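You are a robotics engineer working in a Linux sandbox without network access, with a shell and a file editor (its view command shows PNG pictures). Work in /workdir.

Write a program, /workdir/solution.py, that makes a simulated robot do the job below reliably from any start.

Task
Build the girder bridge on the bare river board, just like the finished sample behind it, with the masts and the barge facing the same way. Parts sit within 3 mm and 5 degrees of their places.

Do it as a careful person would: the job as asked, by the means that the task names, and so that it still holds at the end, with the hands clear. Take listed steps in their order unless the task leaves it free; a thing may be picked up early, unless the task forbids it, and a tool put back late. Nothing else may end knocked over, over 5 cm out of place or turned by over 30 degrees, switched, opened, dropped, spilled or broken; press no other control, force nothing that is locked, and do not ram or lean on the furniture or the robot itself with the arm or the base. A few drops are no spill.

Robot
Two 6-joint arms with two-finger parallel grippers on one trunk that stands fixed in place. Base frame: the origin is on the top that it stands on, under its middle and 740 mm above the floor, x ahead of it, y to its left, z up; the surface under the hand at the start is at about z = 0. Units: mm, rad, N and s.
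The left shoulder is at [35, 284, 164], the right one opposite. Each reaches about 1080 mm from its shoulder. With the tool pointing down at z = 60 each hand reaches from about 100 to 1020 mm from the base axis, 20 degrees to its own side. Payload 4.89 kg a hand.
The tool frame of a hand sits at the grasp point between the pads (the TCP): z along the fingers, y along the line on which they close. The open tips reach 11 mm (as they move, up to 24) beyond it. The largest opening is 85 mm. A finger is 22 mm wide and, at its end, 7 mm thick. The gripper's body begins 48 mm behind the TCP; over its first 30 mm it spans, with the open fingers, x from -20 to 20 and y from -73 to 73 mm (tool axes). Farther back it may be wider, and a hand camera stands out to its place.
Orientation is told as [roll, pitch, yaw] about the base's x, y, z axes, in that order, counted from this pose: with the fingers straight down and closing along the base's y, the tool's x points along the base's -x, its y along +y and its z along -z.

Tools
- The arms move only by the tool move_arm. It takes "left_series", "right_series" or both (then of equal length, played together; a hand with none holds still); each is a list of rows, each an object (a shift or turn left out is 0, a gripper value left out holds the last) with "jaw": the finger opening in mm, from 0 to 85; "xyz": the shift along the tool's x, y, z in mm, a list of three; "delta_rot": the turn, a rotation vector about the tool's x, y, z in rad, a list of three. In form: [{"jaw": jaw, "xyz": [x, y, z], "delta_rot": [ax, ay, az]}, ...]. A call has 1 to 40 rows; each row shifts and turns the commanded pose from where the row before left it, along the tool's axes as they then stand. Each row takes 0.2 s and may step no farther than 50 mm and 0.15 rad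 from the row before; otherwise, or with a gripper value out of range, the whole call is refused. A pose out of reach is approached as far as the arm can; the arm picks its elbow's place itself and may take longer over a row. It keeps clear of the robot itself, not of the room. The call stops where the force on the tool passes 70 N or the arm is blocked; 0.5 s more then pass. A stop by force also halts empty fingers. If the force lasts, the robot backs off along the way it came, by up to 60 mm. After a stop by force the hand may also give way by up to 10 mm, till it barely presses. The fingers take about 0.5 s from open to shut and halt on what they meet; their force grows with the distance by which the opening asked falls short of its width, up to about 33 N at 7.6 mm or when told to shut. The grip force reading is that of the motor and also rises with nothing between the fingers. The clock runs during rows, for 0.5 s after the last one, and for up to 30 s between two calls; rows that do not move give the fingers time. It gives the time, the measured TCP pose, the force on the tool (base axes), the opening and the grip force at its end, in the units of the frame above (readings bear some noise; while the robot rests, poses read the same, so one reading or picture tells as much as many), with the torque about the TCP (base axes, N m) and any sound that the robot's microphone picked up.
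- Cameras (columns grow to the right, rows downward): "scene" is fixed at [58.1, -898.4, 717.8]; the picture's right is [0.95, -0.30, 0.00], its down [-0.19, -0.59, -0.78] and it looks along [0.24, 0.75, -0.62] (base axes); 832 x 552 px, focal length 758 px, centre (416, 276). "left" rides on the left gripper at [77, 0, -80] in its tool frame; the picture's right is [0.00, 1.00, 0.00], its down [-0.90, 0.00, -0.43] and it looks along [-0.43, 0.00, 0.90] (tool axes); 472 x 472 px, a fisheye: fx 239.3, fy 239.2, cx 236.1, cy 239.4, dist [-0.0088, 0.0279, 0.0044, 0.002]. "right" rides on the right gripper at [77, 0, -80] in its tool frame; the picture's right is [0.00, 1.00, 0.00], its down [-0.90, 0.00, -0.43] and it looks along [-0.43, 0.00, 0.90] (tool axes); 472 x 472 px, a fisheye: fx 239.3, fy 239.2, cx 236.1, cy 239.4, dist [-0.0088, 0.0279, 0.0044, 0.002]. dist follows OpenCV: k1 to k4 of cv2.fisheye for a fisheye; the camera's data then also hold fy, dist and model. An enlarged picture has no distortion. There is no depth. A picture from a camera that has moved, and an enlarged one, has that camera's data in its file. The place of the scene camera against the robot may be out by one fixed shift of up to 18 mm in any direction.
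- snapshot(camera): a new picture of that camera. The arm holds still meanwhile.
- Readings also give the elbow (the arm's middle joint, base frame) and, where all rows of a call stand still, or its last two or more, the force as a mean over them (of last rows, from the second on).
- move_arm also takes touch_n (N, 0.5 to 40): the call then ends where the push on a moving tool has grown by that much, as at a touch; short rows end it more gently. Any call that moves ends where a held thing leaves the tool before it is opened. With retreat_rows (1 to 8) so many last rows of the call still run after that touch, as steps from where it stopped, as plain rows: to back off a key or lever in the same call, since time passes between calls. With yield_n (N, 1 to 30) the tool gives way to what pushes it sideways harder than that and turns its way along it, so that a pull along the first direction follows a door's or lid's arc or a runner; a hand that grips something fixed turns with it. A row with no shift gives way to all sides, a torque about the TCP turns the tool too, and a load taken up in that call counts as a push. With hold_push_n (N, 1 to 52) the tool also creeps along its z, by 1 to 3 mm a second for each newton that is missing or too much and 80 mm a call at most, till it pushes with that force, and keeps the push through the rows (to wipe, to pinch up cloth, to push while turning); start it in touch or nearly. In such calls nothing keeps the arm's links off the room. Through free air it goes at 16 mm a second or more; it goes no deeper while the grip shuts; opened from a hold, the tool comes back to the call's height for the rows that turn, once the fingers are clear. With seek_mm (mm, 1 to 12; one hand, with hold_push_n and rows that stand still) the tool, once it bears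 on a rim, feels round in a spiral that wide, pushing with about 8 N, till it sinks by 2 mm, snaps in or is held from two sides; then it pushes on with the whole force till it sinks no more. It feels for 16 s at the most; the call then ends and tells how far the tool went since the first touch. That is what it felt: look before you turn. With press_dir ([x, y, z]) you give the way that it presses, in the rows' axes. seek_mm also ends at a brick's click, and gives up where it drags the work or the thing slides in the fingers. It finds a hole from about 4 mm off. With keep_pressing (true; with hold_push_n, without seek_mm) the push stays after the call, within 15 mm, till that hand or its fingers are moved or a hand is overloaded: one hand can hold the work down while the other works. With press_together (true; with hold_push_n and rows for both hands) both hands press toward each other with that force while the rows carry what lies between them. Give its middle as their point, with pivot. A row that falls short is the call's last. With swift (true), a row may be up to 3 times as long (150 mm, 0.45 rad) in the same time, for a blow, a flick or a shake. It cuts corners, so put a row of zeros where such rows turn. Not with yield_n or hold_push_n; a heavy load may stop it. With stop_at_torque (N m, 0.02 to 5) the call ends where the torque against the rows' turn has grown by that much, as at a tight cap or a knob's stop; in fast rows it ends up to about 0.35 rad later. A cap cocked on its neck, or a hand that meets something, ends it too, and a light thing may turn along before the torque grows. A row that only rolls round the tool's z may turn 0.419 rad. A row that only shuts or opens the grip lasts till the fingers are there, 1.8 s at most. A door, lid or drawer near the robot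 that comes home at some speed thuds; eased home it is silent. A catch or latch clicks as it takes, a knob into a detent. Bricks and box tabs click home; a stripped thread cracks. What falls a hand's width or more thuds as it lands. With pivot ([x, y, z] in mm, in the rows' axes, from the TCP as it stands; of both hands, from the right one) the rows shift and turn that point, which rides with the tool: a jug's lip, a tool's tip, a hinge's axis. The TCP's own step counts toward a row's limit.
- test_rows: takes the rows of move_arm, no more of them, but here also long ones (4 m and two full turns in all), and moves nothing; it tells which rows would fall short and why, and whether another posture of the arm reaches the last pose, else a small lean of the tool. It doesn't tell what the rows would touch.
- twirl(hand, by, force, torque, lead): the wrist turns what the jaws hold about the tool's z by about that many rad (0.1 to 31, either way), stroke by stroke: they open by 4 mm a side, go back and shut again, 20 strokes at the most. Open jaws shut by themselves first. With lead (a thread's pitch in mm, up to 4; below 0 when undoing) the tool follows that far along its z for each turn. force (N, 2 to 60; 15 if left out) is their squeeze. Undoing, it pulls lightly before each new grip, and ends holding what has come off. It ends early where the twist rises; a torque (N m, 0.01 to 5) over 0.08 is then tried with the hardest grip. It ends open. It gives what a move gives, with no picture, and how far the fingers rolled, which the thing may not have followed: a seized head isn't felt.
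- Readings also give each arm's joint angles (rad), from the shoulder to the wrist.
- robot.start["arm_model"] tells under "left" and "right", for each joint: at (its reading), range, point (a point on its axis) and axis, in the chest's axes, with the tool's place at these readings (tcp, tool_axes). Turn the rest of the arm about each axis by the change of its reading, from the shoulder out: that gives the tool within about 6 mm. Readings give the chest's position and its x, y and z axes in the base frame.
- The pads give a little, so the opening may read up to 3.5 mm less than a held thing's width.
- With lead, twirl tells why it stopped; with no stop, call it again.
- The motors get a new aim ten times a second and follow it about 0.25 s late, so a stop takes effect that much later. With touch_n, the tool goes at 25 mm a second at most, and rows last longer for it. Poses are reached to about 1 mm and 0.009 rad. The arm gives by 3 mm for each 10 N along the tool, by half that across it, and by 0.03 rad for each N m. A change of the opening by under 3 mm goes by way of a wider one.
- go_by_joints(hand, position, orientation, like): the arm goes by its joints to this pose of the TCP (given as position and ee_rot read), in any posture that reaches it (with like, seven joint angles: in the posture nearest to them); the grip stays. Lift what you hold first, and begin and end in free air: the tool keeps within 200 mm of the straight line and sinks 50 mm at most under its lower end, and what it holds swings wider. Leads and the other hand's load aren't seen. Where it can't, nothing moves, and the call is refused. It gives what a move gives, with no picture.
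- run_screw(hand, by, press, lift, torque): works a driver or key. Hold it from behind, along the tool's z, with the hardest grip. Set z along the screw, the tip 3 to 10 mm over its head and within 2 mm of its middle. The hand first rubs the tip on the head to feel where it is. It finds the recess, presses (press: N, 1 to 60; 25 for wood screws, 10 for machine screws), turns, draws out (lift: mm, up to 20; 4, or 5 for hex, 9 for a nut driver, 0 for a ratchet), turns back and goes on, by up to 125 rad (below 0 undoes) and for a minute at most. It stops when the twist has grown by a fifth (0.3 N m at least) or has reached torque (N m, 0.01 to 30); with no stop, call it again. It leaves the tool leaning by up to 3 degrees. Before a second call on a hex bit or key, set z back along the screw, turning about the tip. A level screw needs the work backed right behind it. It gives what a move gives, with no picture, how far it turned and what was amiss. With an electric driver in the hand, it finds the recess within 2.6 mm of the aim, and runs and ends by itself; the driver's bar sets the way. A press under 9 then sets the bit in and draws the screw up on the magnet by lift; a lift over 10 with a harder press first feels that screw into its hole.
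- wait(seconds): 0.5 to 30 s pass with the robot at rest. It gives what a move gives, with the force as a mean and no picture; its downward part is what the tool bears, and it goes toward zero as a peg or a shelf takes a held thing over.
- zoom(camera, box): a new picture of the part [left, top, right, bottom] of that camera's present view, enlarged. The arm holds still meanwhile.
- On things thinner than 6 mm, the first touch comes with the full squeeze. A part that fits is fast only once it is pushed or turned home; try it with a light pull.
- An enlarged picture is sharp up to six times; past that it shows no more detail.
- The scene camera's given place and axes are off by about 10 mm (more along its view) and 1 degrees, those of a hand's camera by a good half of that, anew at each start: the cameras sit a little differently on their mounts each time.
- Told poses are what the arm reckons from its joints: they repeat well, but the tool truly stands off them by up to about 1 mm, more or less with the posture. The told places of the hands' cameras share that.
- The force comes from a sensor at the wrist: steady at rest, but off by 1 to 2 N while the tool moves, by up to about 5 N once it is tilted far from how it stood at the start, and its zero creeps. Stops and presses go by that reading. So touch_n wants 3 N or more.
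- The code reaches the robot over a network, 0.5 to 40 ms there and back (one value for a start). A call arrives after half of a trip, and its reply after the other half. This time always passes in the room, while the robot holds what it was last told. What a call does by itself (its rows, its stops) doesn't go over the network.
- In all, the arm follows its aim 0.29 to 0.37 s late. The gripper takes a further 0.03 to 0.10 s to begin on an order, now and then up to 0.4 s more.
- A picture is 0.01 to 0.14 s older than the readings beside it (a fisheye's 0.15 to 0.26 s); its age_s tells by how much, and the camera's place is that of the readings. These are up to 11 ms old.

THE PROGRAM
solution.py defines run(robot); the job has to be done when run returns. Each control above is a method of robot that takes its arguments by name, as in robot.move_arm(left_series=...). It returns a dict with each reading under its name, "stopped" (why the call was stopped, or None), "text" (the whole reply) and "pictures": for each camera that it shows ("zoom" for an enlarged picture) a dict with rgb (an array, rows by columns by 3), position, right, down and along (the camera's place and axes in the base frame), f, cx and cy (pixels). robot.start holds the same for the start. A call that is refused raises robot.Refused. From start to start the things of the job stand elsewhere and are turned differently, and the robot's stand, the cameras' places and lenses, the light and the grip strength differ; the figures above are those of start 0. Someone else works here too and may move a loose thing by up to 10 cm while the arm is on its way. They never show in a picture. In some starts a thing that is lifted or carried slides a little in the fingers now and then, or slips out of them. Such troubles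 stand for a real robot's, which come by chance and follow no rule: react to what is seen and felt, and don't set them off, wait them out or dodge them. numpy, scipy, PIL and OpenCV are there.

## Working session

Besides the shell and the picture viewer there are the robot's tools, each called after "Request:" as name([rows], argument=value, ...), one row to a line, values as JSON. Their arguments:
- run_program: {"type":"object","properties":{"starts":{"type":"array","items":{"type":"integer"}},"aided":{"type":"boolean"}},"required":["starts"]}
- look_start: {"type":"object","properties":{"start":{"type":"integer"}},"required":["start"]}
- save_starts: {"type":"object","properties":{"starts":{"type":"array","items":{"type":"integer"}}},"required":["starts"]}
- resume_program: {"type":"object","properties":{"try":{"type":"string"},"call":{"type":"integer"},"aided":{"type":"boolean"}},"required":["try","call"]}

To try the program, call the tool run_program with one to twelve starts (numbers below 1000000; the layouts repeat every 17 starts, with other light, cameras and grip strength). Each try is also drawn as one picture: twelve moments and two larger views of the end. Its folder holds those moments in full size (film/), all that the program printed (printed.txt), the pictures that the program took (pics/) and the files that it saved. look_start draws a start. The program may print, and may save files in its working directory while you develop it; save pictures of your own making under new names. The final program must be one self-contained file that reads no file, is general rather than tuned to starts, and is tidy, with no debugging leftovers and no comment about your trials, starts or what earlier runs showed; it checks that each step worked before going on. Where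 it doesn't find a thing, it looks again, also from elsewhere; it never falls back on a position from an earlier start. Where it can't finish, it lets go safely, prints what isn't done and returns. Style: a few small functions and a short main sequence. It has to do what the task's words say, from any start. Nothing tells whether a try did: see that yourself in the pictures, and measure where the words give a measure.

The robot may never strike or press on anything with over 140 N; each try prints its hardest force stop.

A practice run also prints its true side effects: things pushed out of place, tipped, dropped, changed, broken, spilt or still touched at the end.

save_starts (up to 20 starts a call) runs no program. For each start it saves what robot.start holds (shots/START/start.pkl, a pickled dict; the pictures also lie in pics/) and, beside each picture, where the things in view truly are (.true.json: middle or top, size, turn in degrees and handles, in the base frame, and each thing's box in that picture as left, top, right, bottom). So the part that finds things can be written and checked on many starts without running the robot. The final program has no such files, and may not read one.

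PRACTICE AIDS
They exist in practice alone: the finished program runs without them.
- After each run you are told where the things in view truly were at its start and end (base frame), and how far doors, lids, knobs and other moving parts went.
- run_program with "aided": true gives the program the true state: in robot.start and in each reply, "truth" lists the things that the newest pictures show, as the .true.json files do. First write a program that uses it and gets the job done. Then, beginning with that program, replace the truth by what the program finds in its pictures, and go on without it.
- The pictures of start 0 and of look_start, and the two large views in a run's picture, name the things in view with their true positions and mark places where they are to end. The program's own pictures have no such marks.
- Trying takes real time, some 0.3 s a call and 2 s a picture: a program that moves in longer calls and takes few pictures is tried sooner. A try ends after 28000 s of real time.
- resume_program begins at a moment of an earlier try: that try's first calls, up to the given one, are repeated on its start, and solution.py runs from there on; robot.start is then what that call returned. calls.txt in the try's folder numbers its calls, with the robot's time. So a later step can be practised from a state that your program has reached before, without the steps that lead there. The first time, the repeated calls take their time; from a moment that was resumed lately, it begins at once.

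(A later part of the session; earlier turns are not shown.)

Request:
run_program(starts=[0,3,4,5,40,41,42,43])

```text
start 0: the program ran to its end; ended at 1502 s after 871 calls; force stops 0; side effects: none; picture: runs/016_start0/film.png
truly, at the start (base frame, mm): stone pier middle [489.0, -89.0, 26.0], turned 169.0 degrees; red barge middle [484.0, -284.0, 10.0], turned 96.0 degrees; stone abutment middle [416.0, -344.0, 31.0], turned 125.0 degrees; track deck middle [404.0, -213.0, 9.0], turned -78.0 degrees; green top brace middle [523.0, -478.0, 5.0], turned 129.0 degrees; catenary mast middle [469.0, 11.0, 43.0], turned -46.0 degrees; green side girder middle [159.0, -267.0, 35.0], turned -91.0 degrees; green side girder middle [316.0, -384.0, 35.0], turned 84.0 degrees; stone abutment middle [388.0, 296.0, 31.0], turned -8.0 degrees; track deck middle [398.0, 122.0, 9.0], turned -91.0 degrees; green top brace middle [96.0, 121.0, 5.0], turned -37.0 degrees; catenary mast middle [504.0, 101.0, 43.0], turned 1.0 degrees; green side girder middle [267.0, 251.0, 35.0], turned -99.0 degrees; green side girder middle [322.0, 271.0, 35.0], turned 91.0 degrees; river board middle [279.0, -50.0, 10.0], turned -90.0 degrees; black headlamp middle [406.0, 477.0, 10.0], turned 160.0 degrees
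truly, at the end (base frame, mm): stone pier middle [285.0, -50.0, 38.0], turned 91.0 degrees; red barge middle [231.0, 14.0, 22.0], turned 90.0 degrees; stone abutment middle [285.0, -210.0, 43.0], turned -90.0 degrees; track deck middle [286.0, -126.0, 65.0], turned -90.0 degrees; green top brace middle [286.0, -125.0, 133.0], turned 90.0 degrees; catenary mast middle [297.0, -220.0, 109.0], turned -90.0 degrees; green side girder middle [254.0, 25.0, 101.0], turned -90.0 degrees; green side girder middle [255.0, -126.0, 101.0], turned -90.0 degrees; stone abutment middle [285.0, 110.0, 43.0], turned 90.0 degrees; track deck middle [285.0, 25.0, 65.0], turned -90.0 degrees; green top brace middle [285.0, 25.0, 133.0], turned -90.0 degrees; catenary mast middle [273.0, 120.0, 109.0], turned 89.0 degrees; green side girder middle [316.0, -126.0, 101.0], turned 90.0 degrees; green side girder middle [315.0, 25.0, 101.0], turned 90.0 degrees
Setback: the right arm stopped: stopped in row 21 (right hand): the held thing left the tool; the commanded pose is now the measured one.
Setback: the right arm stopped: stopped in row 20 (right hand): the held thing left the tool; the commanded pose is now the measured one.
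The bridge is built.

start 3: the program ran to its end; ended at 1375 s after 794 calls; force stops 0; side effects: none; picture: runs/016_start3/film.png
truly, at the start (base frame, mm): stone pier middle [471.0, 5.0, 26.0], turned -80.0 degrees; red barge middle [557.0, -84.0, 10.0], turned -87.0 degrees; stone abutment middle [569.0, -355.0, 31.0], turned 119.0 degrees; track deck middle [459.0, -152.0, 9.0], turned -79.0 degrees; green top brace middle [436.0, -402.0, 5.0], turned 47.0 degrees; catenary mast middle [547.0, -18.0, 43.0], turned 88.0 degrees; green side girder middle [215.0, -300.0, 35.0], turned -121.0 degrees; green side girder middle [326.0, -304.0, 35.0], turned 77.0 degrees; stone abutment middle [526.0, 292.0, 31.0], turned 83.0 degrees; track deck middle [457.0, 129.0, 9.0], turned -90.0 degrees; green top brace middle [410.0, 311.0, 5.0], turned -91.0 degrees; catenary mast middle [521.0, 61.0, 43.0], turned -104.0 degrees; green side girder middle [189.0, 202.0, 35.0], turned -83.0 degrees; green side girder middle [340.0, 329.0, 35.0], turned 86.0 degrees; black headlamp middle [455.0, 527.0, 10.0], turned 160.0 degrees; river board middle [329.0, 0.0, 10.0], turned -90.0 degrees
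truly, at the end (base frame, mm): stone pier middle [335.0, 0.0, 38.0], turned -90.0 degrees; red barge middle [281.0, 64.0, 22.0], turned 90.0 degrees; stone abutment middle [336.0, -160.0, 43.0], turned -90.0 degrees; track deck middle [336.0, -75.0, 65.0], turned -90.0 degrees; green top brace middle [335.0, 76.0, 133.0], turned 90.0 degrees; catenary mast middle [347.0, -170.0, 109.0], turned -90.0 degrees; green side girder middle [305.0, 75.0, 101.0], turned -90.0 degrees; green side girder middle [366.0, -75.0, 101.0], turned 90.0 degrees; stone abutment middle [335.0, 160.0, 43.0], turned 90.0 degrees; track deck middle [335.0, 75.0, 65.0], turned -90.0 degrees; green top brace middle [336.0, -76.0, 133.0], turned -90.0 degrees; catenary mast middle [324.0, 170.0, 109.0], turned 90.0 degrees; green side girder middle [306.0, -75.0, 101.0], turned -90.0 degrees; green side girder middle [365.0, 76.0, 101.0], turned 90.0 degrees
Setback: the right arm stopped: stopped in row 10 (right hand): the held thing left the tool; the commanded pose is now the measured one.
The bridge is built.

start 4: the program ran to its end; ended at 1237 s after 710 calls; force stops 0; side effects: none; picture: runs/016_start4/film.png
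truly, at the start (base frame, mm): stone pier middle [452.0, -353.0, 26.0], turned -166.0 degrees; red barge middle [544.0, -238.0, 10.0], turned -51.0 degrees; stone abutment middle [579.0, -322.0, 31.0], turned -25.0 degrees; track deck middle [450.0, -190.0, 9.0], turned -79.0 degrees; green top brace middle [482.0, -523.0, 5.0], turned -1.0 degrees; catenary mast middle [514.0, 17.0, 43.0], turned -83.0 degrees; green side girder middle [310.0, -452.0, 35.0], turned -83.0 degrees; green side girder middle [391.0, -392.0, 35.0], turned 100.0 degrees; stone abutment middle [491.0, -64.0, 31.0], turned -100.0 degrees; track deck middle [593.0, 223.0, 9.0], turned -12.0 degrees; green top brace middle [460.0, 338.0, 5.0], turned -143.0 degrees; catenary mast middle [486.0, 70.0, 43.0], turned -153.0 degrees; green side girder middle [229.0, 152.0, 35.0], turned 80.0 degrees; green side girder middle [337.0, 190.0, 35.0], turned 91.0 degrees; river board middle [329.0, -100.0, 10.0], turned -90.0 degrees
truly, at the end (base frame, mm): stone pier middle [335.0, -100.0, 38.0], turned -90.0 degrees; red barge middle [281.0, -36.0, 22.0], turned 90.0 degrees; stone abutment middle [335.0, 60.0, 43.0], turned 90.0 degrees; track deck middle [335.0, -24.0, 65.0], turned -90.0 degrees; green top brace middle [336.0, -176.0, 133.0], turned -90.0 degrees; catenary mast middle [347.0, -269.0, 109.0], turned -90.0 degrees; green side girder middle [366.0, -175.0, 101.0], turned 90.0 degrees; green side girder middle [305.0, -175.0, 101.0], turned -90.0 degrees; stone abutment middle [335.0, -260.0, 43.0], turned -90.0 degrees; track deck middle [335.0, -175.0, 65.0], turned -90.0 degrees; green top brace middle [335.0, -24.0, 133.0], turned -90.0 degrees; catenary mast middle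 [324.0, 71.0, 109.0], turned 90.0 degrees; green side girder middle [305.0, -24.0, 101.0], turned -90.0 degrees; green side girder middle [366.0, -24.0, 101.0], turned 90.0 degrees
The bridge is built.

start 5: the program ran to its end; ended at 3531 s after 1963 calls; force stops 0; side effects: none; picture: runs/016_start5/film.png
truly, at the start (base frame, mm): stone pier middle [550.0, -207.0, 26.0], turned -119.0 degrees; red barge middle [529.0, -100.0, 10.0], turned -96.0 degrees; stone abutment middle [522.0, -410.0, 31.0], turned 84.0 degrees; track deck middle [459.0, -79.0, 9.0], turned -99.0 degrees; green top brace middle [408.0, -476.0, 5.0], turned -1.0 degrees; catenary mast middle [528.0, 88.0, 43.0], turned 84.0 degrees; green side girder middle [243.0, -303.0, 35.0], turned -104.0 degrees; green side girder middle [401.0, -278.0, 35.0], turned -109.0 degrees; stone abutment middle [649.0, 265.0, 31.0], turned -42.0 degrees; track deck middle [440.0, 150.0, 9.0], turned -92.0 degrees; green top brace middle [477.0, 410.0, 5.0], turned 108.0 degrees; catenary mast middle [521.0, 208.0, 43.0], turned -150.0 degrees; green side girder middle [209.0, 250.0, 35.0], turned -119.0 degrees; green side girder middle [339.0, 322.0, 35.0], turned 90.0 degrees; black headlamp middle [455.0, 527.0, 10.0], turned 160.0 degrees
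truly, at the end (base frame, mm): stone pier middle [204.0, 28.0, 26.0], turned 0.0 degrees; red barge middle [529.0, -100.0, 10.0], turned -96.0 degrees; stone abutment middle [334.0, -173.0, 43.0], turned -89.0 degrees; track deck middle [460.0, -82.0, 9.0], turned -100.0 degrees; green top brace middle [408.0, -476.0, 5.0], turned -1.0 degrees; catenary mast middle [532.0, 108.0, 43.0], turned 136.0 degrees; green side girder middle [243.0, -303.0, 35.0], turned -104.0 degrees; green side girder middle [402.0, -277.0, 35.0], turned -109.0 degrees; stone abutment middle [93.0, 163.0, 31.0], turned 86.0 degrees; track deck middle [429.0, 137.0, 9.0], turned -83.0 degrees; green top brace middle [477.0, 410.0, 5.0], turned 108.0 degrees; catenary mast middle [521.0, 208.0, 43.0], turned -150.0 degrees; green side girder middle [209.0, 249.0, 35.0], turned -119.0 degrees; green side girder middle [339.0, 321.0, 35.0], turned 90.0 degrees
Setback: the abutment is not as it should be in the hand.
Setback: the left arm stopped: stopped in row 33 (left hand): the arm was blocked (forearm on something outside); the commanded pose is now the measured one.
Setback: the pier does not stand where it was put.
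Setback: the pier is no longer there.
Setback: the left arm stopped: stopped in row 24 (left hand): the arm was blocked (forearm on something outside); the commanded pose is now the measured one.
Setback: the pier does not stand where it was put.
Setback: the pier does not stand where it was put.
Setback: the left arm stopped: stopped in row 21 (left hand): the arm was blocked (forearm on something outside); the commanded pose is now the measured one.
Setback: the pier does not stand where it was put.
Setback: the pier does not stand where it was put.
Setback: the right arm stopped: stopped in row 30 (right hand): the arm was blocked (forearm on something outside); the commanded pose is now the measured one.
A mast is not found near where it was.
Setback: the pier does not stand where it was put.
A pier is not found near where it was.
Setback: no pier is found.
Setback: the pier is no longer there.
A abutment is not found near where it was.
Setback: the pier is no longer there.
Setback: the pier is no longer there.
Setback: the pier is no longer there.
Not in place: pier, abutment, barge, deck, deck, girder, girder, girder, girder, brace, brace, mast, mast.

start 40: the program ran to its end; ended at 1462 s after 819 calls; force stops 0; side effects: none; picture: runs/016_start40/film.png
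truly, at the start (base frame, mm): stone pier middle [507.0, -169.0, 26.0], turned -13.0 degrees; red barge middle [483.0, -679.0, 10.0], turned -156.0 degrees; stone abutment middle [141.0, -899.0, 31.0], turned 25.0 degrees; track deck middle [173.0, -722.0, 9.0], turned 76.0 degrees; green top brace middle [596.0, -836.0, 5.0], turned -70.0 degrees; catenary mast middle [557.0, -434.0, 43.0], turned 178.0 degrees; green side girder middle [288.0, -804.0, 35.0], turned -102.0 degrees; green side girder middle [413.0, -826.0, 35.0], turned 76.0 degrees; stone abutment middle [172.0, -210.0, 31.0], turned 103.0 degrees; track deck middle [471.0, -433.0, 9.0], turned -76.0 degrees; green top brace middle [470.0, -76.0, 5.0], turned -4.0 degrees; catenary mast middle [477.0, -300.0, 43.0], turned -142.0 degrees; green side girder middle [250.0, -206.0, 35.0], turned 100.0 degrees; green side girder middle [396.0, -198.0, 35.0], turned 77.0 degrees; river board middle [329.0, -500.0, 10.0], turned -90.0 degrees; black headlamp middle [396.0, 35.0, 10.0], turned -160.0 degrees
truly, at the end (base frame, mm): stone pier middle [335.0, -499.0, 38.0], turned -90.0 degrees; red barge middle [281.0, -435.0, 22.0], turned 90.0 degrees; stone abutment middle [335.0, -339.0, 43.0], turned 90.0 degrees; track deck middle [335.0, -575.0, 65.0], turned 90.0 degrees; green top brace middle [336.0, -575.0, 133.0], turned -90.0 degrees; catenary mast middle [347.0, -670.0, 109.0], turned -90.0 degrees; green side girder middle [366.0, -575.0, 101.0], turned 90.0 degrees; green side girder middle [305.0, -424.0, 101.0], turned -91.0 degrees; stone abutment middle [335.0, -659.0, 43.0], turned -90.0 degrees; track deck middle [335.0, -424.0, 65.0], turned -91.0 degrees; green top brace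 middle [336.0, -425.0, 133.0], turned -91.0 degrees; catenary mast middle [324.0, -330.0, 109.0], turned 90.0 degrees; green side girder middle [305.0, -575.0, 101.0], turned -90.0 degrees; green side girder middle [366.0, -424.0, 101.0], turned 89.0 degrees
Setback: the abutment is no longer there.
Setback: the abutment is no longer there.
The bridge is built.

start 41: the program ran to its end; ended at 3853 s after 2184 calls; force stops 0; side effects: none; picture: runs/016_start41/film.png
truly, at the start (base frame, mm): stone pier middle [464.0, 335.0, 26.0], turned 47.0 degrees; red barge middle [456.0, -59.0, 10.0], turned -91.0 degrees; stone abutment middle [373.0, -214.0, 31.0], turned 1.0 degrees; track deck middle [345.0, -71.0, 9.0], turned -83.0 degrees; green top brace middle [462.0, -322.0, 5.0], turned 65.0 degrees; catenary mast middle [355.0, 229.0, 43.0], turned -8.0 degrees; green side girder middle [159.0, -269.0, 35.0], turned -73.0 degrees; green side girder middle [274.0, -286.0, 35.0], turned 74.0 degrees; stone abutment middle [371.0, 330.0, 31.0], turned -53.0 degrees; track deck middle [377.0, 100.0, 9.0], turned -94.0 degrees; green top brace middle [401.0, 492.0, 5.0], turned 145.0 degrees; catenary mast middle [403.0, 207.0, 43.0], turned -98.0 degrees; green side girder middle [79.0, 259.0, 35.0], turned -35.0 degrees; green side girder middle [232.0, 337.0, 35.0], turned 101.0 degrees; black headlamp middle [356.0, 577.0, 10.0], turned 160.0 degrees; black headlamp middle [296.0, 585.0, 10.0], turned -160.0 degrees
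truly, at the end (base frame, mm): stone pier middle [235.0, 50.0, 38.0], turned 90.0 degrees; red barge middle [181.0, 114.0, 22.0], turned 90.0 degrees; stone abutment middle [235.0, -110.0, 43.0], turned -90.0 degrees; track deck middle [235.0, 125.0, 65.0], turned -90.0 degrees; green top brace middle [462.0, -322.0, 5.0], turned 65.0 degrees; catenary mast middle [355.0, 229.0, 43.0], turned -8.0 degrees; green side girder middle [265.0, -26.0, 101.0], turned 90.0 degrees; green side girder middle [204.0, -26.0, 101.0], turned -90.0 degrees; stone abutment middle [235.0, 210.0, 43.0], turned 90.0 degrees; track deck middle [235.0, -26.0, 65.0], turned -90.0 degrees; green top brace middle [401.0, 492.0, 5.0], turned 145.0 degrees; catenary mast middle [403.0, 207.0, 43.0], turned -98.0 degrees; green side girder middle [79.0, 259.0, 35.0], turned -35.0 degrees; green side girder middle [266.0, 126.0, 101.0], turned 90.0 degrees
Setback: no girder is found.
Setback: no girder is found.
Setback: no girder is found.
Setback: no girder is found.
Setback: no girder is found.
Setback: no girder is found.
Setback: no girder is found.
Setback: no girder is found.
Setback: no girder is found.
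Setback: no girder is found.
Setback: no girder is found.
Setback: no girder is found.
Setback: no girder is found.
Setback: no girder is found.
Setback: no girder is found.
Setback: no girder is found.
Setback: no girder is found.
Not in place: girder, brace, brace, mast, mast.

start 42: the program ran to its end; ended at 1370 s after 797 calls; force stops 0; side effects: none; picture: runs/016_start42/film.png
truly, at the start (base frame, mm): stone pier middle [555.0, 4.0, 26.0], turned -162.0 degrees; red barge middle [538.0, -91.0, 10.0], turned -74.0 degrees; stone abutment middle [478.0, -377.0, 31.0], turned -142.0 degrees; track deck middle [467.0, -176.0, 9.0], turned -93.0 degrees; green top brace middle [115.0, -236.0, 5.0], turned 32.0 degrees; catenary mast middle [477.0, 53.0, 43.0], turned -84.0 degrees; green side girder middle [276.0, -323.0, 35.0], turned -89.0 degrees; green side girder middle [328.0, -326.0, 35.0], turned 92.0 degrees; stone abutment middle [618.0, 261.0, 31.0], turned 5.0 degrees; track deck middle [464.0, 256.0, 9.0], turned 93.0 degrees; green top brace middle [582.0, 384.0, 5.0], turned 125.0 degrees; catenary mast middle [543.0, 85.0, 43.0], turned 118.0 degrees; green side girder middle [280.0, 297.0, 35.0], turned -105.0 degrees; green side girder middle [362.0, 318.0, 35.0], turned 105.0 degrees; black headlamp middle [456.0, 527.0, 10.0], turned 160.0 degrees; black headlamp middle [396.0, 535.0, 10.0], turned -160.0 degrees
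truly, at the end (base frame, mm): stone pier middle [336.0, 0.0, 38.0], turned -90.0 degrees; red barge middle [282.0, 64.0, 22.0], turned 90.0 degrees; stone abutment middle [336.0, -160.0, 43.0], turned -90.0 degrees; track deck middle [335.0, -75.0, 65.0], turned -90.0 degrees; green top brace middle [335.0, -75.0, 133.0], turned 90.0 degrees; catenary mast middle [348.0, -170.0, 109.0], turned -91.0 degrees; green side girder middle [366.0, 76.0, 101.0], turned 90.0 degrees; green side girder middle [305.0, 76.0, 101.0], turned -90.0 degrees; stone abutment middle [336.0, 160.0, 43.0], turned 90.0 degrees; track deck middle [335.0, 76.0, 65.0], turned 90.0 degrees; green top brace middle [336.0, 76.0, 133.0], turned 90.0 degrees; catenary mast middle [324.0, 170.0, 109.0], turned 89.0 degrees; green side girder middle [305.0, -75.0, 101.0], turned -90.0 degrees; green side girder middle [366.0, -75.0, 101.0], turned 90.0 degrees
Setback: the barge is no longer there.
The bridge is built.

start 43: the program ran to its end; ended at 1472 s after 853 calls; force stops 0; side effects: none; picture: runs/016_start43/film.png
truly, at the start (base frame, mm): stone pier middle [212.0, -8.0, 26.0], turned 14.0 degrees; red barge middle [548.0, -161.0, 10.0], turned 102.0 degrees; stone abutment middle [465.0, 12.0, 31.0], turned -150.0 degrees; track deck middle [565.0, -289.0, 9.0], turned -79.0 degrees; green top brace middle [433.0, -297.0, 5.0], turned -140.0 degrees; catenary mast middle [547.0, -27.0, 43.0], turned -20.0 degrees; green side girder middle [211.0, -309.0, 35.0], turned -88.0 degrees; green side girder middle [331.0, -342.0, 35.0], turned 95.0 degrees; stone abutment middle [533.0, 291.0, 31.0], turned -107.0 degrees; track deck middle [185.0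, 170.0, 9.0], turned 85.0 degrees; green top brace middle [393.0, 428.0, 5.0], turned 109.0 degrees; catenary mast middle [511.0, 86.0, 43.0], turned 116.0 degrees; green side girder middle [293.0, 315.0, 35.0], turned -109.0 degrees; green side girder middle [390.0, 285.0, 35.0], turned -117.0 degrees; river board middle [329.0, 0.0, 10.0], turned -90.0 degrees
truly, at the end (base frame, mm): stone pier middle [337.0, 3.0, 38.0], turned 90.0 degrees; red barge middle [284.0, 67.0, 22.0], turned 90.0 degrees; stone abutment middle [337.0, -157.0, 43.0], turned -90.0 degrees; track deck middle [337.0, -73.0, 65.0], turned -90.0 degrees; green top brace middle [337.0, -73.0, 133.0], turned -90.0 degrees; catenary mast middle [349.0, -167.0, 109.0], turned -90.0 degrees; green side girder middle [367.0, -73.0, 101.0], turned 90.0 degrees; green side girder middle [307.0, -73.0, 101.0], turned -90.0 degrees; stone abutment middle [338.0, 163.0, 43.0], turned 90.0 degrees; track deck middle [338.0, 78.0, 65.0], turned 90.0 degrees; green top brace middle [338.0, 78.0, 133.0], turned 90.0 degrees; catenary mast middle [326.0, 173.0, 109.0], turned 90.0 degrees; green side girder middle [308.0, 78.0, 101.0], turned -90.0 degrees; green side girder middle [368.0, 78.0, 101.0], turned 90.0 degrees
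Setback: the pier is not as it should be in the hand.
Setback: the deck is no longer there.
The bridge is built.
```

```bash
cd /workdir; grep -v "  check " runs/016_start5/log.txt | sed -n '20,112p' | cut -c1-200
```

```text
[c163 v48 531s] checkpoint
[c175 v52 577s] pick pier right (549.9,-206.9,0.0,60.8) cost 0 lean 0.0
[c181 v54 589s]   found (550.2,-206.6,-0.2,60.8) 0.89
[c184 v55 593s]   remeasure pier (550.2,-206.9,-0.3,60.7) 0.98
[c184 v55 593s]   remeasure pier (550.2,-206.8,-0.2,60.7) 0.88
[c188 v55 598s]   grip [ 0.27  0.24 -0.48  0.06 -0.02  0.13] 56.0 [-0.4  0.2  0.5]
[c188 v55 599s]   bridge (329.2,0.6,-0.1,-90.0) 0.95
[c188 v55 599s]   remeasure river board (329.2,0.6,-0.0,-90.0) 0.95
[c191 v56 606s]   load [-0.01  0.45  0.08 -0.   -0.1   0.06] 0.89 [-0.41  0.47  0.39  0.02  0.3  -0.25] 0.88
[c191 v56 606s]   bridge (329.3,0.6,-0.1,-90.0) 0.96
[c191 v56 606s]   remeasure river board (329.3,0.6,-0.1,-90.0) 0.96
[c192 v56 608s]   settled [ 0.59 -0.29 10.69 -0.01 -0.18  0.18] [-0.1  0.  -0.3]
[c193 v56 612s]   down [-0.3  -0.42 -0.1  -0.12 -0.07  0.18] [-0.7 -0.8  0.9] True
[c198 v57 617s]   remeasure pier (335.4,0.5,12.1,-89.6) 0.89
[c198 v57 617s]   placed [ 0.08  0.    0.15  0.   -0.02  0.37]
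[c198 v57 617s] checkpoint
[c210 v61 640s] pick abutment right (522.2,-410.4,0.0,84.2) cost 0 lean 0.0
[c216 v63 655s]   found (522.0,-410.2,-0.3,84.2) 0.9
[c219 v64 659s]   remeasure abutment (521.9,-410.2,-0.2,84.2) 0.95
[c219 v64 659s]   remeasure abutment (521.9,-410.2,-0.3,84.2) 0.91
[c223 v64 666s]   grip [ 0.06  0.26 -0.42 -0.06 -0.    0.29] 56.0 [-0.5 -0.2 -0.3]
[c223 v64 667s]   bridge (329.1,0.5,-0.1,-90.0) 0.87
[c223 v64 667s]   remeasure river board (329.1,0.5,-0.1,-90.0) 0.89
[c226 v65 681s]   load [ 0.01  0.49  5.57  0.09 -0.35  0.1 ] 0.89 [ 0.11  0.49  5.46  0.14 -0.38  0.12] 0.89
[c226 v65 681s]   bridge (329.0,0.6,0.1,-90.0) 0.89
[c226 v65 681s]   remeasure river board (329.0,0.6,-0.0,-90.0) 0.89
[c230 v65 689s]   settled [ 0.16 -0.03 11.62  0.09 -0.03 -0.07] [ 0.1 -0.4 -1.7]
[c231 v65 694s]   down [ 0.28 -0.13  0.12  0.09 -0.14 -0.01] [0.1 0.2 0.7] True
[c236 v66 702s]   remeasure abutment (335.4,-159.6,12.2,-90.0) 0.88
[c236 v66 702s]   placed [ 0.19  0.27  0.46  0.   -0.01 -0.02]
[c236 v66 702s] checkpoint
[c254 v70 733s] pick abutment left (647.7,265.9,0.0,-42.3) cost 0 lean 0.0
[c260 v72 745s]   found (647.9,265.3,0.3,-42.4) 0.88
[c263 v73 748s]   remeasure abutment (648.1,265.4,0.4,-42.5) 0.94
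[c263 v73 748s]   remeasure abutment (648.0,265.3,0.2,-42.4) 0.87
[c269 v73 756s]   grip [ 0.25  0.51 -0.44 -0.32 -0.12 -0.03] 56.0 [0.1 0.  0.7]
[c269 v73 757s]   bridge (328.8,-0.1,-0.2,-89.9) 0.93
[c269 v73 757s]   remeasure river board (328.8,-0.1,-0.2,-89.9) 0.93
[c272 v74 772s]   load [-0.   -1.33  4.45  0.65  3.46 -0.62] 0.56 [-10.24  -0.26  15.31   1.39  -2.62  -0.85] 0.61
[c272 v74 772s] TROUBLE the abutment is not as it should be in the hand
[c274 v74 776s]   aside (170.0,119.9,0.0,90.0)
[c277 v75 785s]   load [-0.    0.12  4.51  0.59  3.6  -0.46] 0.52 [-11.06   0.14  15.86   0.38  -2.93  -1.83] 0.86
[c278 v75 787s]   settled [ 0.36  0.25 11.45  0.06 -0.12 -0.12] [ 0.   0.9 -1.2]
[c279 v75 791s]   down [-0.37 -0.22  0.43 -0.11  0.   -0.05] [0.7 0.3 1. ] True
[c287 v77 801s]   remeasure abutment (170.1,119.5,0.0,90.1) 0.83
[c315 v85 853s]   bridge (324.2,-5.2,-0.4,-88.8) 0.64
[c315 v85 854s]   lost pier (330.2,-5.2,11.8,-88.4)
[c315 v85 854s]   lost deck (439.8,150.0,0.0,88.0)
[c333 v91 892s]   locate pier (330.6,-12.4,55.8,-88.8 up [-0. -0. -1.]) 0.93 [0.72 0.71 0.71 0.69 0.68 0.68 0.68 0.64] [0.93 0.93 0.54 0.72 0.71 0.92 0.54 0.92]
[c351 v97 938s]   locate deck (428.6,136.9,-0.3,97.3) 0.96 [0.82 0.81 0.78 0.78 0.59 0.58 0.57 0.55] [0.96 0.96 0.94 0.94 0.51 0.48 0.42 0.42]
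[c351 v97 938s] checkpoint
[c351 v97 939s] pick pier left (330.6,-12.4,55.8,-88.8 up [-0. -0. -1.]) cost 0.02 lean 0.0
[c357 v99 954s]   found (330.6,-12.3,56.0,-89.1 up [-0.   -0.01 -1.  ]) 0.84
[c360 v100 957s]   remeasure pier (330.4,-12.3,56.2,-88.9 up [-0. -0. -1.]) 0.97
[c360 v100 957s]   remeasure pier (330.4,-12.4,56.1,-88.9 up [-0. -0. -1.]) 0.87
[c365 v100 965s]   grip [ 0.01  0.33 -0.45  0.12 -0.11 -0.06] 56.0 [0.3 0.2 0.1]
[c365 v100 966s]   meeting (467.6,37.6,240.0,118.6 up [ 0.04 -1.    0.  ]) 1
[c367 v100 978s]   >> stopped in row 33 (left hand): the arm was blocked (forearm on something outside); the commanded pose is now the measured one 647.7
[c367 v100 978s] TROUBLE the left arm stopped: stopped in row 33 (left hand): the arm was blocked (forearm on something outside); the commanded pose is now the measured one
[c369 v100 980s]   meeting (467.6,37.6,240.0,118.6 up [ 0.04 -1.    0.  ]) 1
[c371 v100 983s]   >> stopped in row 4 (left hand): the arm was blocked (forearm on something outside); the commanded pose is now the measured one 652.4
[c372 v100 987s]   >> stopped in row 7 (left hand): the arm was blocked (forearm on something outside); the commanded pose is now the measured one 655.1
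[c402 v108 1042s]   bridge (324.7,-12.3,-0.6,-88.9) 0.89
[c420 v114 1082s]   locate pier (465.0,40.5,27.8,-93.6 up [-0.  1. -0.]) 0.85 [0.64 0.62 0.62 0.6  0.59 0.57 0.57 0.56] [0.5  0.49 0.46 0.85 0.53 0.45 0.48 0.65]
[c420 v114 1082s] checkpoint
[c420 v114 1082s] pick pier left (465.0,40.5,27.8,-93.6 up [-0.  1. -0.]) cost 3.29 lean 0.7
[c427 v116 1099s]   found (465.2,40.5,27.9,132.6 up [ 0.  1. -0.]) 0.72
[c430 v117 1102s]   remeasure pier (465.4,40.3,28.5,57.9 up [0. 1. 0.]) 0.83
[c430 v117 1102s]   remeasure pier (465.2,40.5,28.3,155.6 up [ 0.    1.   -0.01]) 0.72
[c436 v117 1112s]   grip [-0.8   0.62 -0.31  0.05  0.28  0.22] 28.0 [ 0.1 -1.4  1. ]
[c436 v117 1112s]   draw out [4.9  0.98 2.  ]
[c437 v117 1115s]   aside (210.0,-52.3,0.0,-0.0)
[c440 v118 1125s]   load [ 0.01 -0.06  3.03  0.01  3.61 -0.05] 0.61 [ 3.55 -0.03 -2.1   0.64 -4.91  0.18] 0.55
[c441 v118 1126s]   settled [-0.46  0.18 11.08 -0.03 -0.18 -0.28] [ 0.5 -0.1  2.7]
[c442 v118 1128s]   down [-0.63  0.06  8.07 -0.43 -0.25 -0.31] [0.1 0.  3.6] True
[c445 v118 1133s]   >> test left hand would fall short: row 3 (row 3: the arm would meet the robot's body; short by 30.0 mm and 0.0 rad; no clear posture reaches the last pose from here; it does with 
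[c446 v118 1133s]   >> test left hand would fall short: row 3 (row 3: the arm would meet the robot's body; short by 30.0 mm and 0.0 rad; no clear posture reaches the last pose from here; it does with 
[c452 v120 1139s]   remeasure pier (208.7,-54.8,-0.0,-0.2) 0.37
[c452 v120 1139s]   lost pier (210.0,-52.3,0.0,-0.0)
[c452 v120 1139s] TROUBLE the pier does not stand where it was put
[c482 v128 1188s]   bridge (324.6,-12.4,-0.6,-88.9) 0.9
[c500 v134 1228s]   locate pier (209.4,-53.8,56.0,-1.6 up [ 0.08 -0.17 -0.98]) 0.63 [0.66 0.64 0.64 0.63 0.63 0.61 0.61 0.6 ] [0.44 0.4  0.46 0.41 0.4  0.42 0.4  0.52]
[c500 v134 1228s] checkpoint
[c500 v134 1228s] pick pier left (209.4,-53.8,56.0,-1.6 up [ 0.08 -0.17 -0.98]) cost 0.8 lean 0.08
[c506 v136 1240s]   found (209.6,-52.7,53.4,-1.5 up [ 0.07 -0.06 -1.  ]) 0.54
[c506 v136 1240s]   lost pier (209.4,-53.8,56.0,-1.6 up [ 0.08 -0.17 -0.98])
[c506 v136 1240s] TROUBLE the pier is no longer there
[c536 v144 1297s]   bridge (324.7,-12.4,-0.6,-88.9) 0.9
[c554 v150 1336s]   locate pier (208.8,-76.4,39.4,2.1 up [-0.02  0.95 -0.33]) 0.51 [0.66 0.65 0.63 0.63 0.62 0.62 0.61 0.61] [0.39 0.48 0.41 0.47 0.37 0.4  0.42 0.47]
[c572 v156 1372s]   locate pier (210.9,-69.2,59.8,170.2 up [-0.02 -0.87 -0.49]) 0.44 [0.61 0.58 0.57 0.57 0.56 0.55 0.55 0.55] [0.41 0.43 0.37 0.42 0.43 0.39 0.38 0.42]
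[c576 v157 1383s]   >> test left hand would fall short: row 7, 8 (row 7: the arm would meet the robot's body; short by 7.0 mm and 0.035 rad; no clear posture reaches the last pose from here)
[c577 v157 1384s]   >> test left hand would fall short: row 7 (row 7: the arm would meet the robot's body; short by 13.0 mm and 0.052 rad; no clear posture reaches the last pose from here)
[c593 v162 1422s]   locate pier (209.9,-54.0,51.7,179.7 up [ 0.  0. -1.]) 0.9 [0.7  0.69 0.68 0.65 0.65 0.65 0.64 0.62] [0.59 0.62 0.54 0.76 0.63 0.76 0.59 0.9 ]
```

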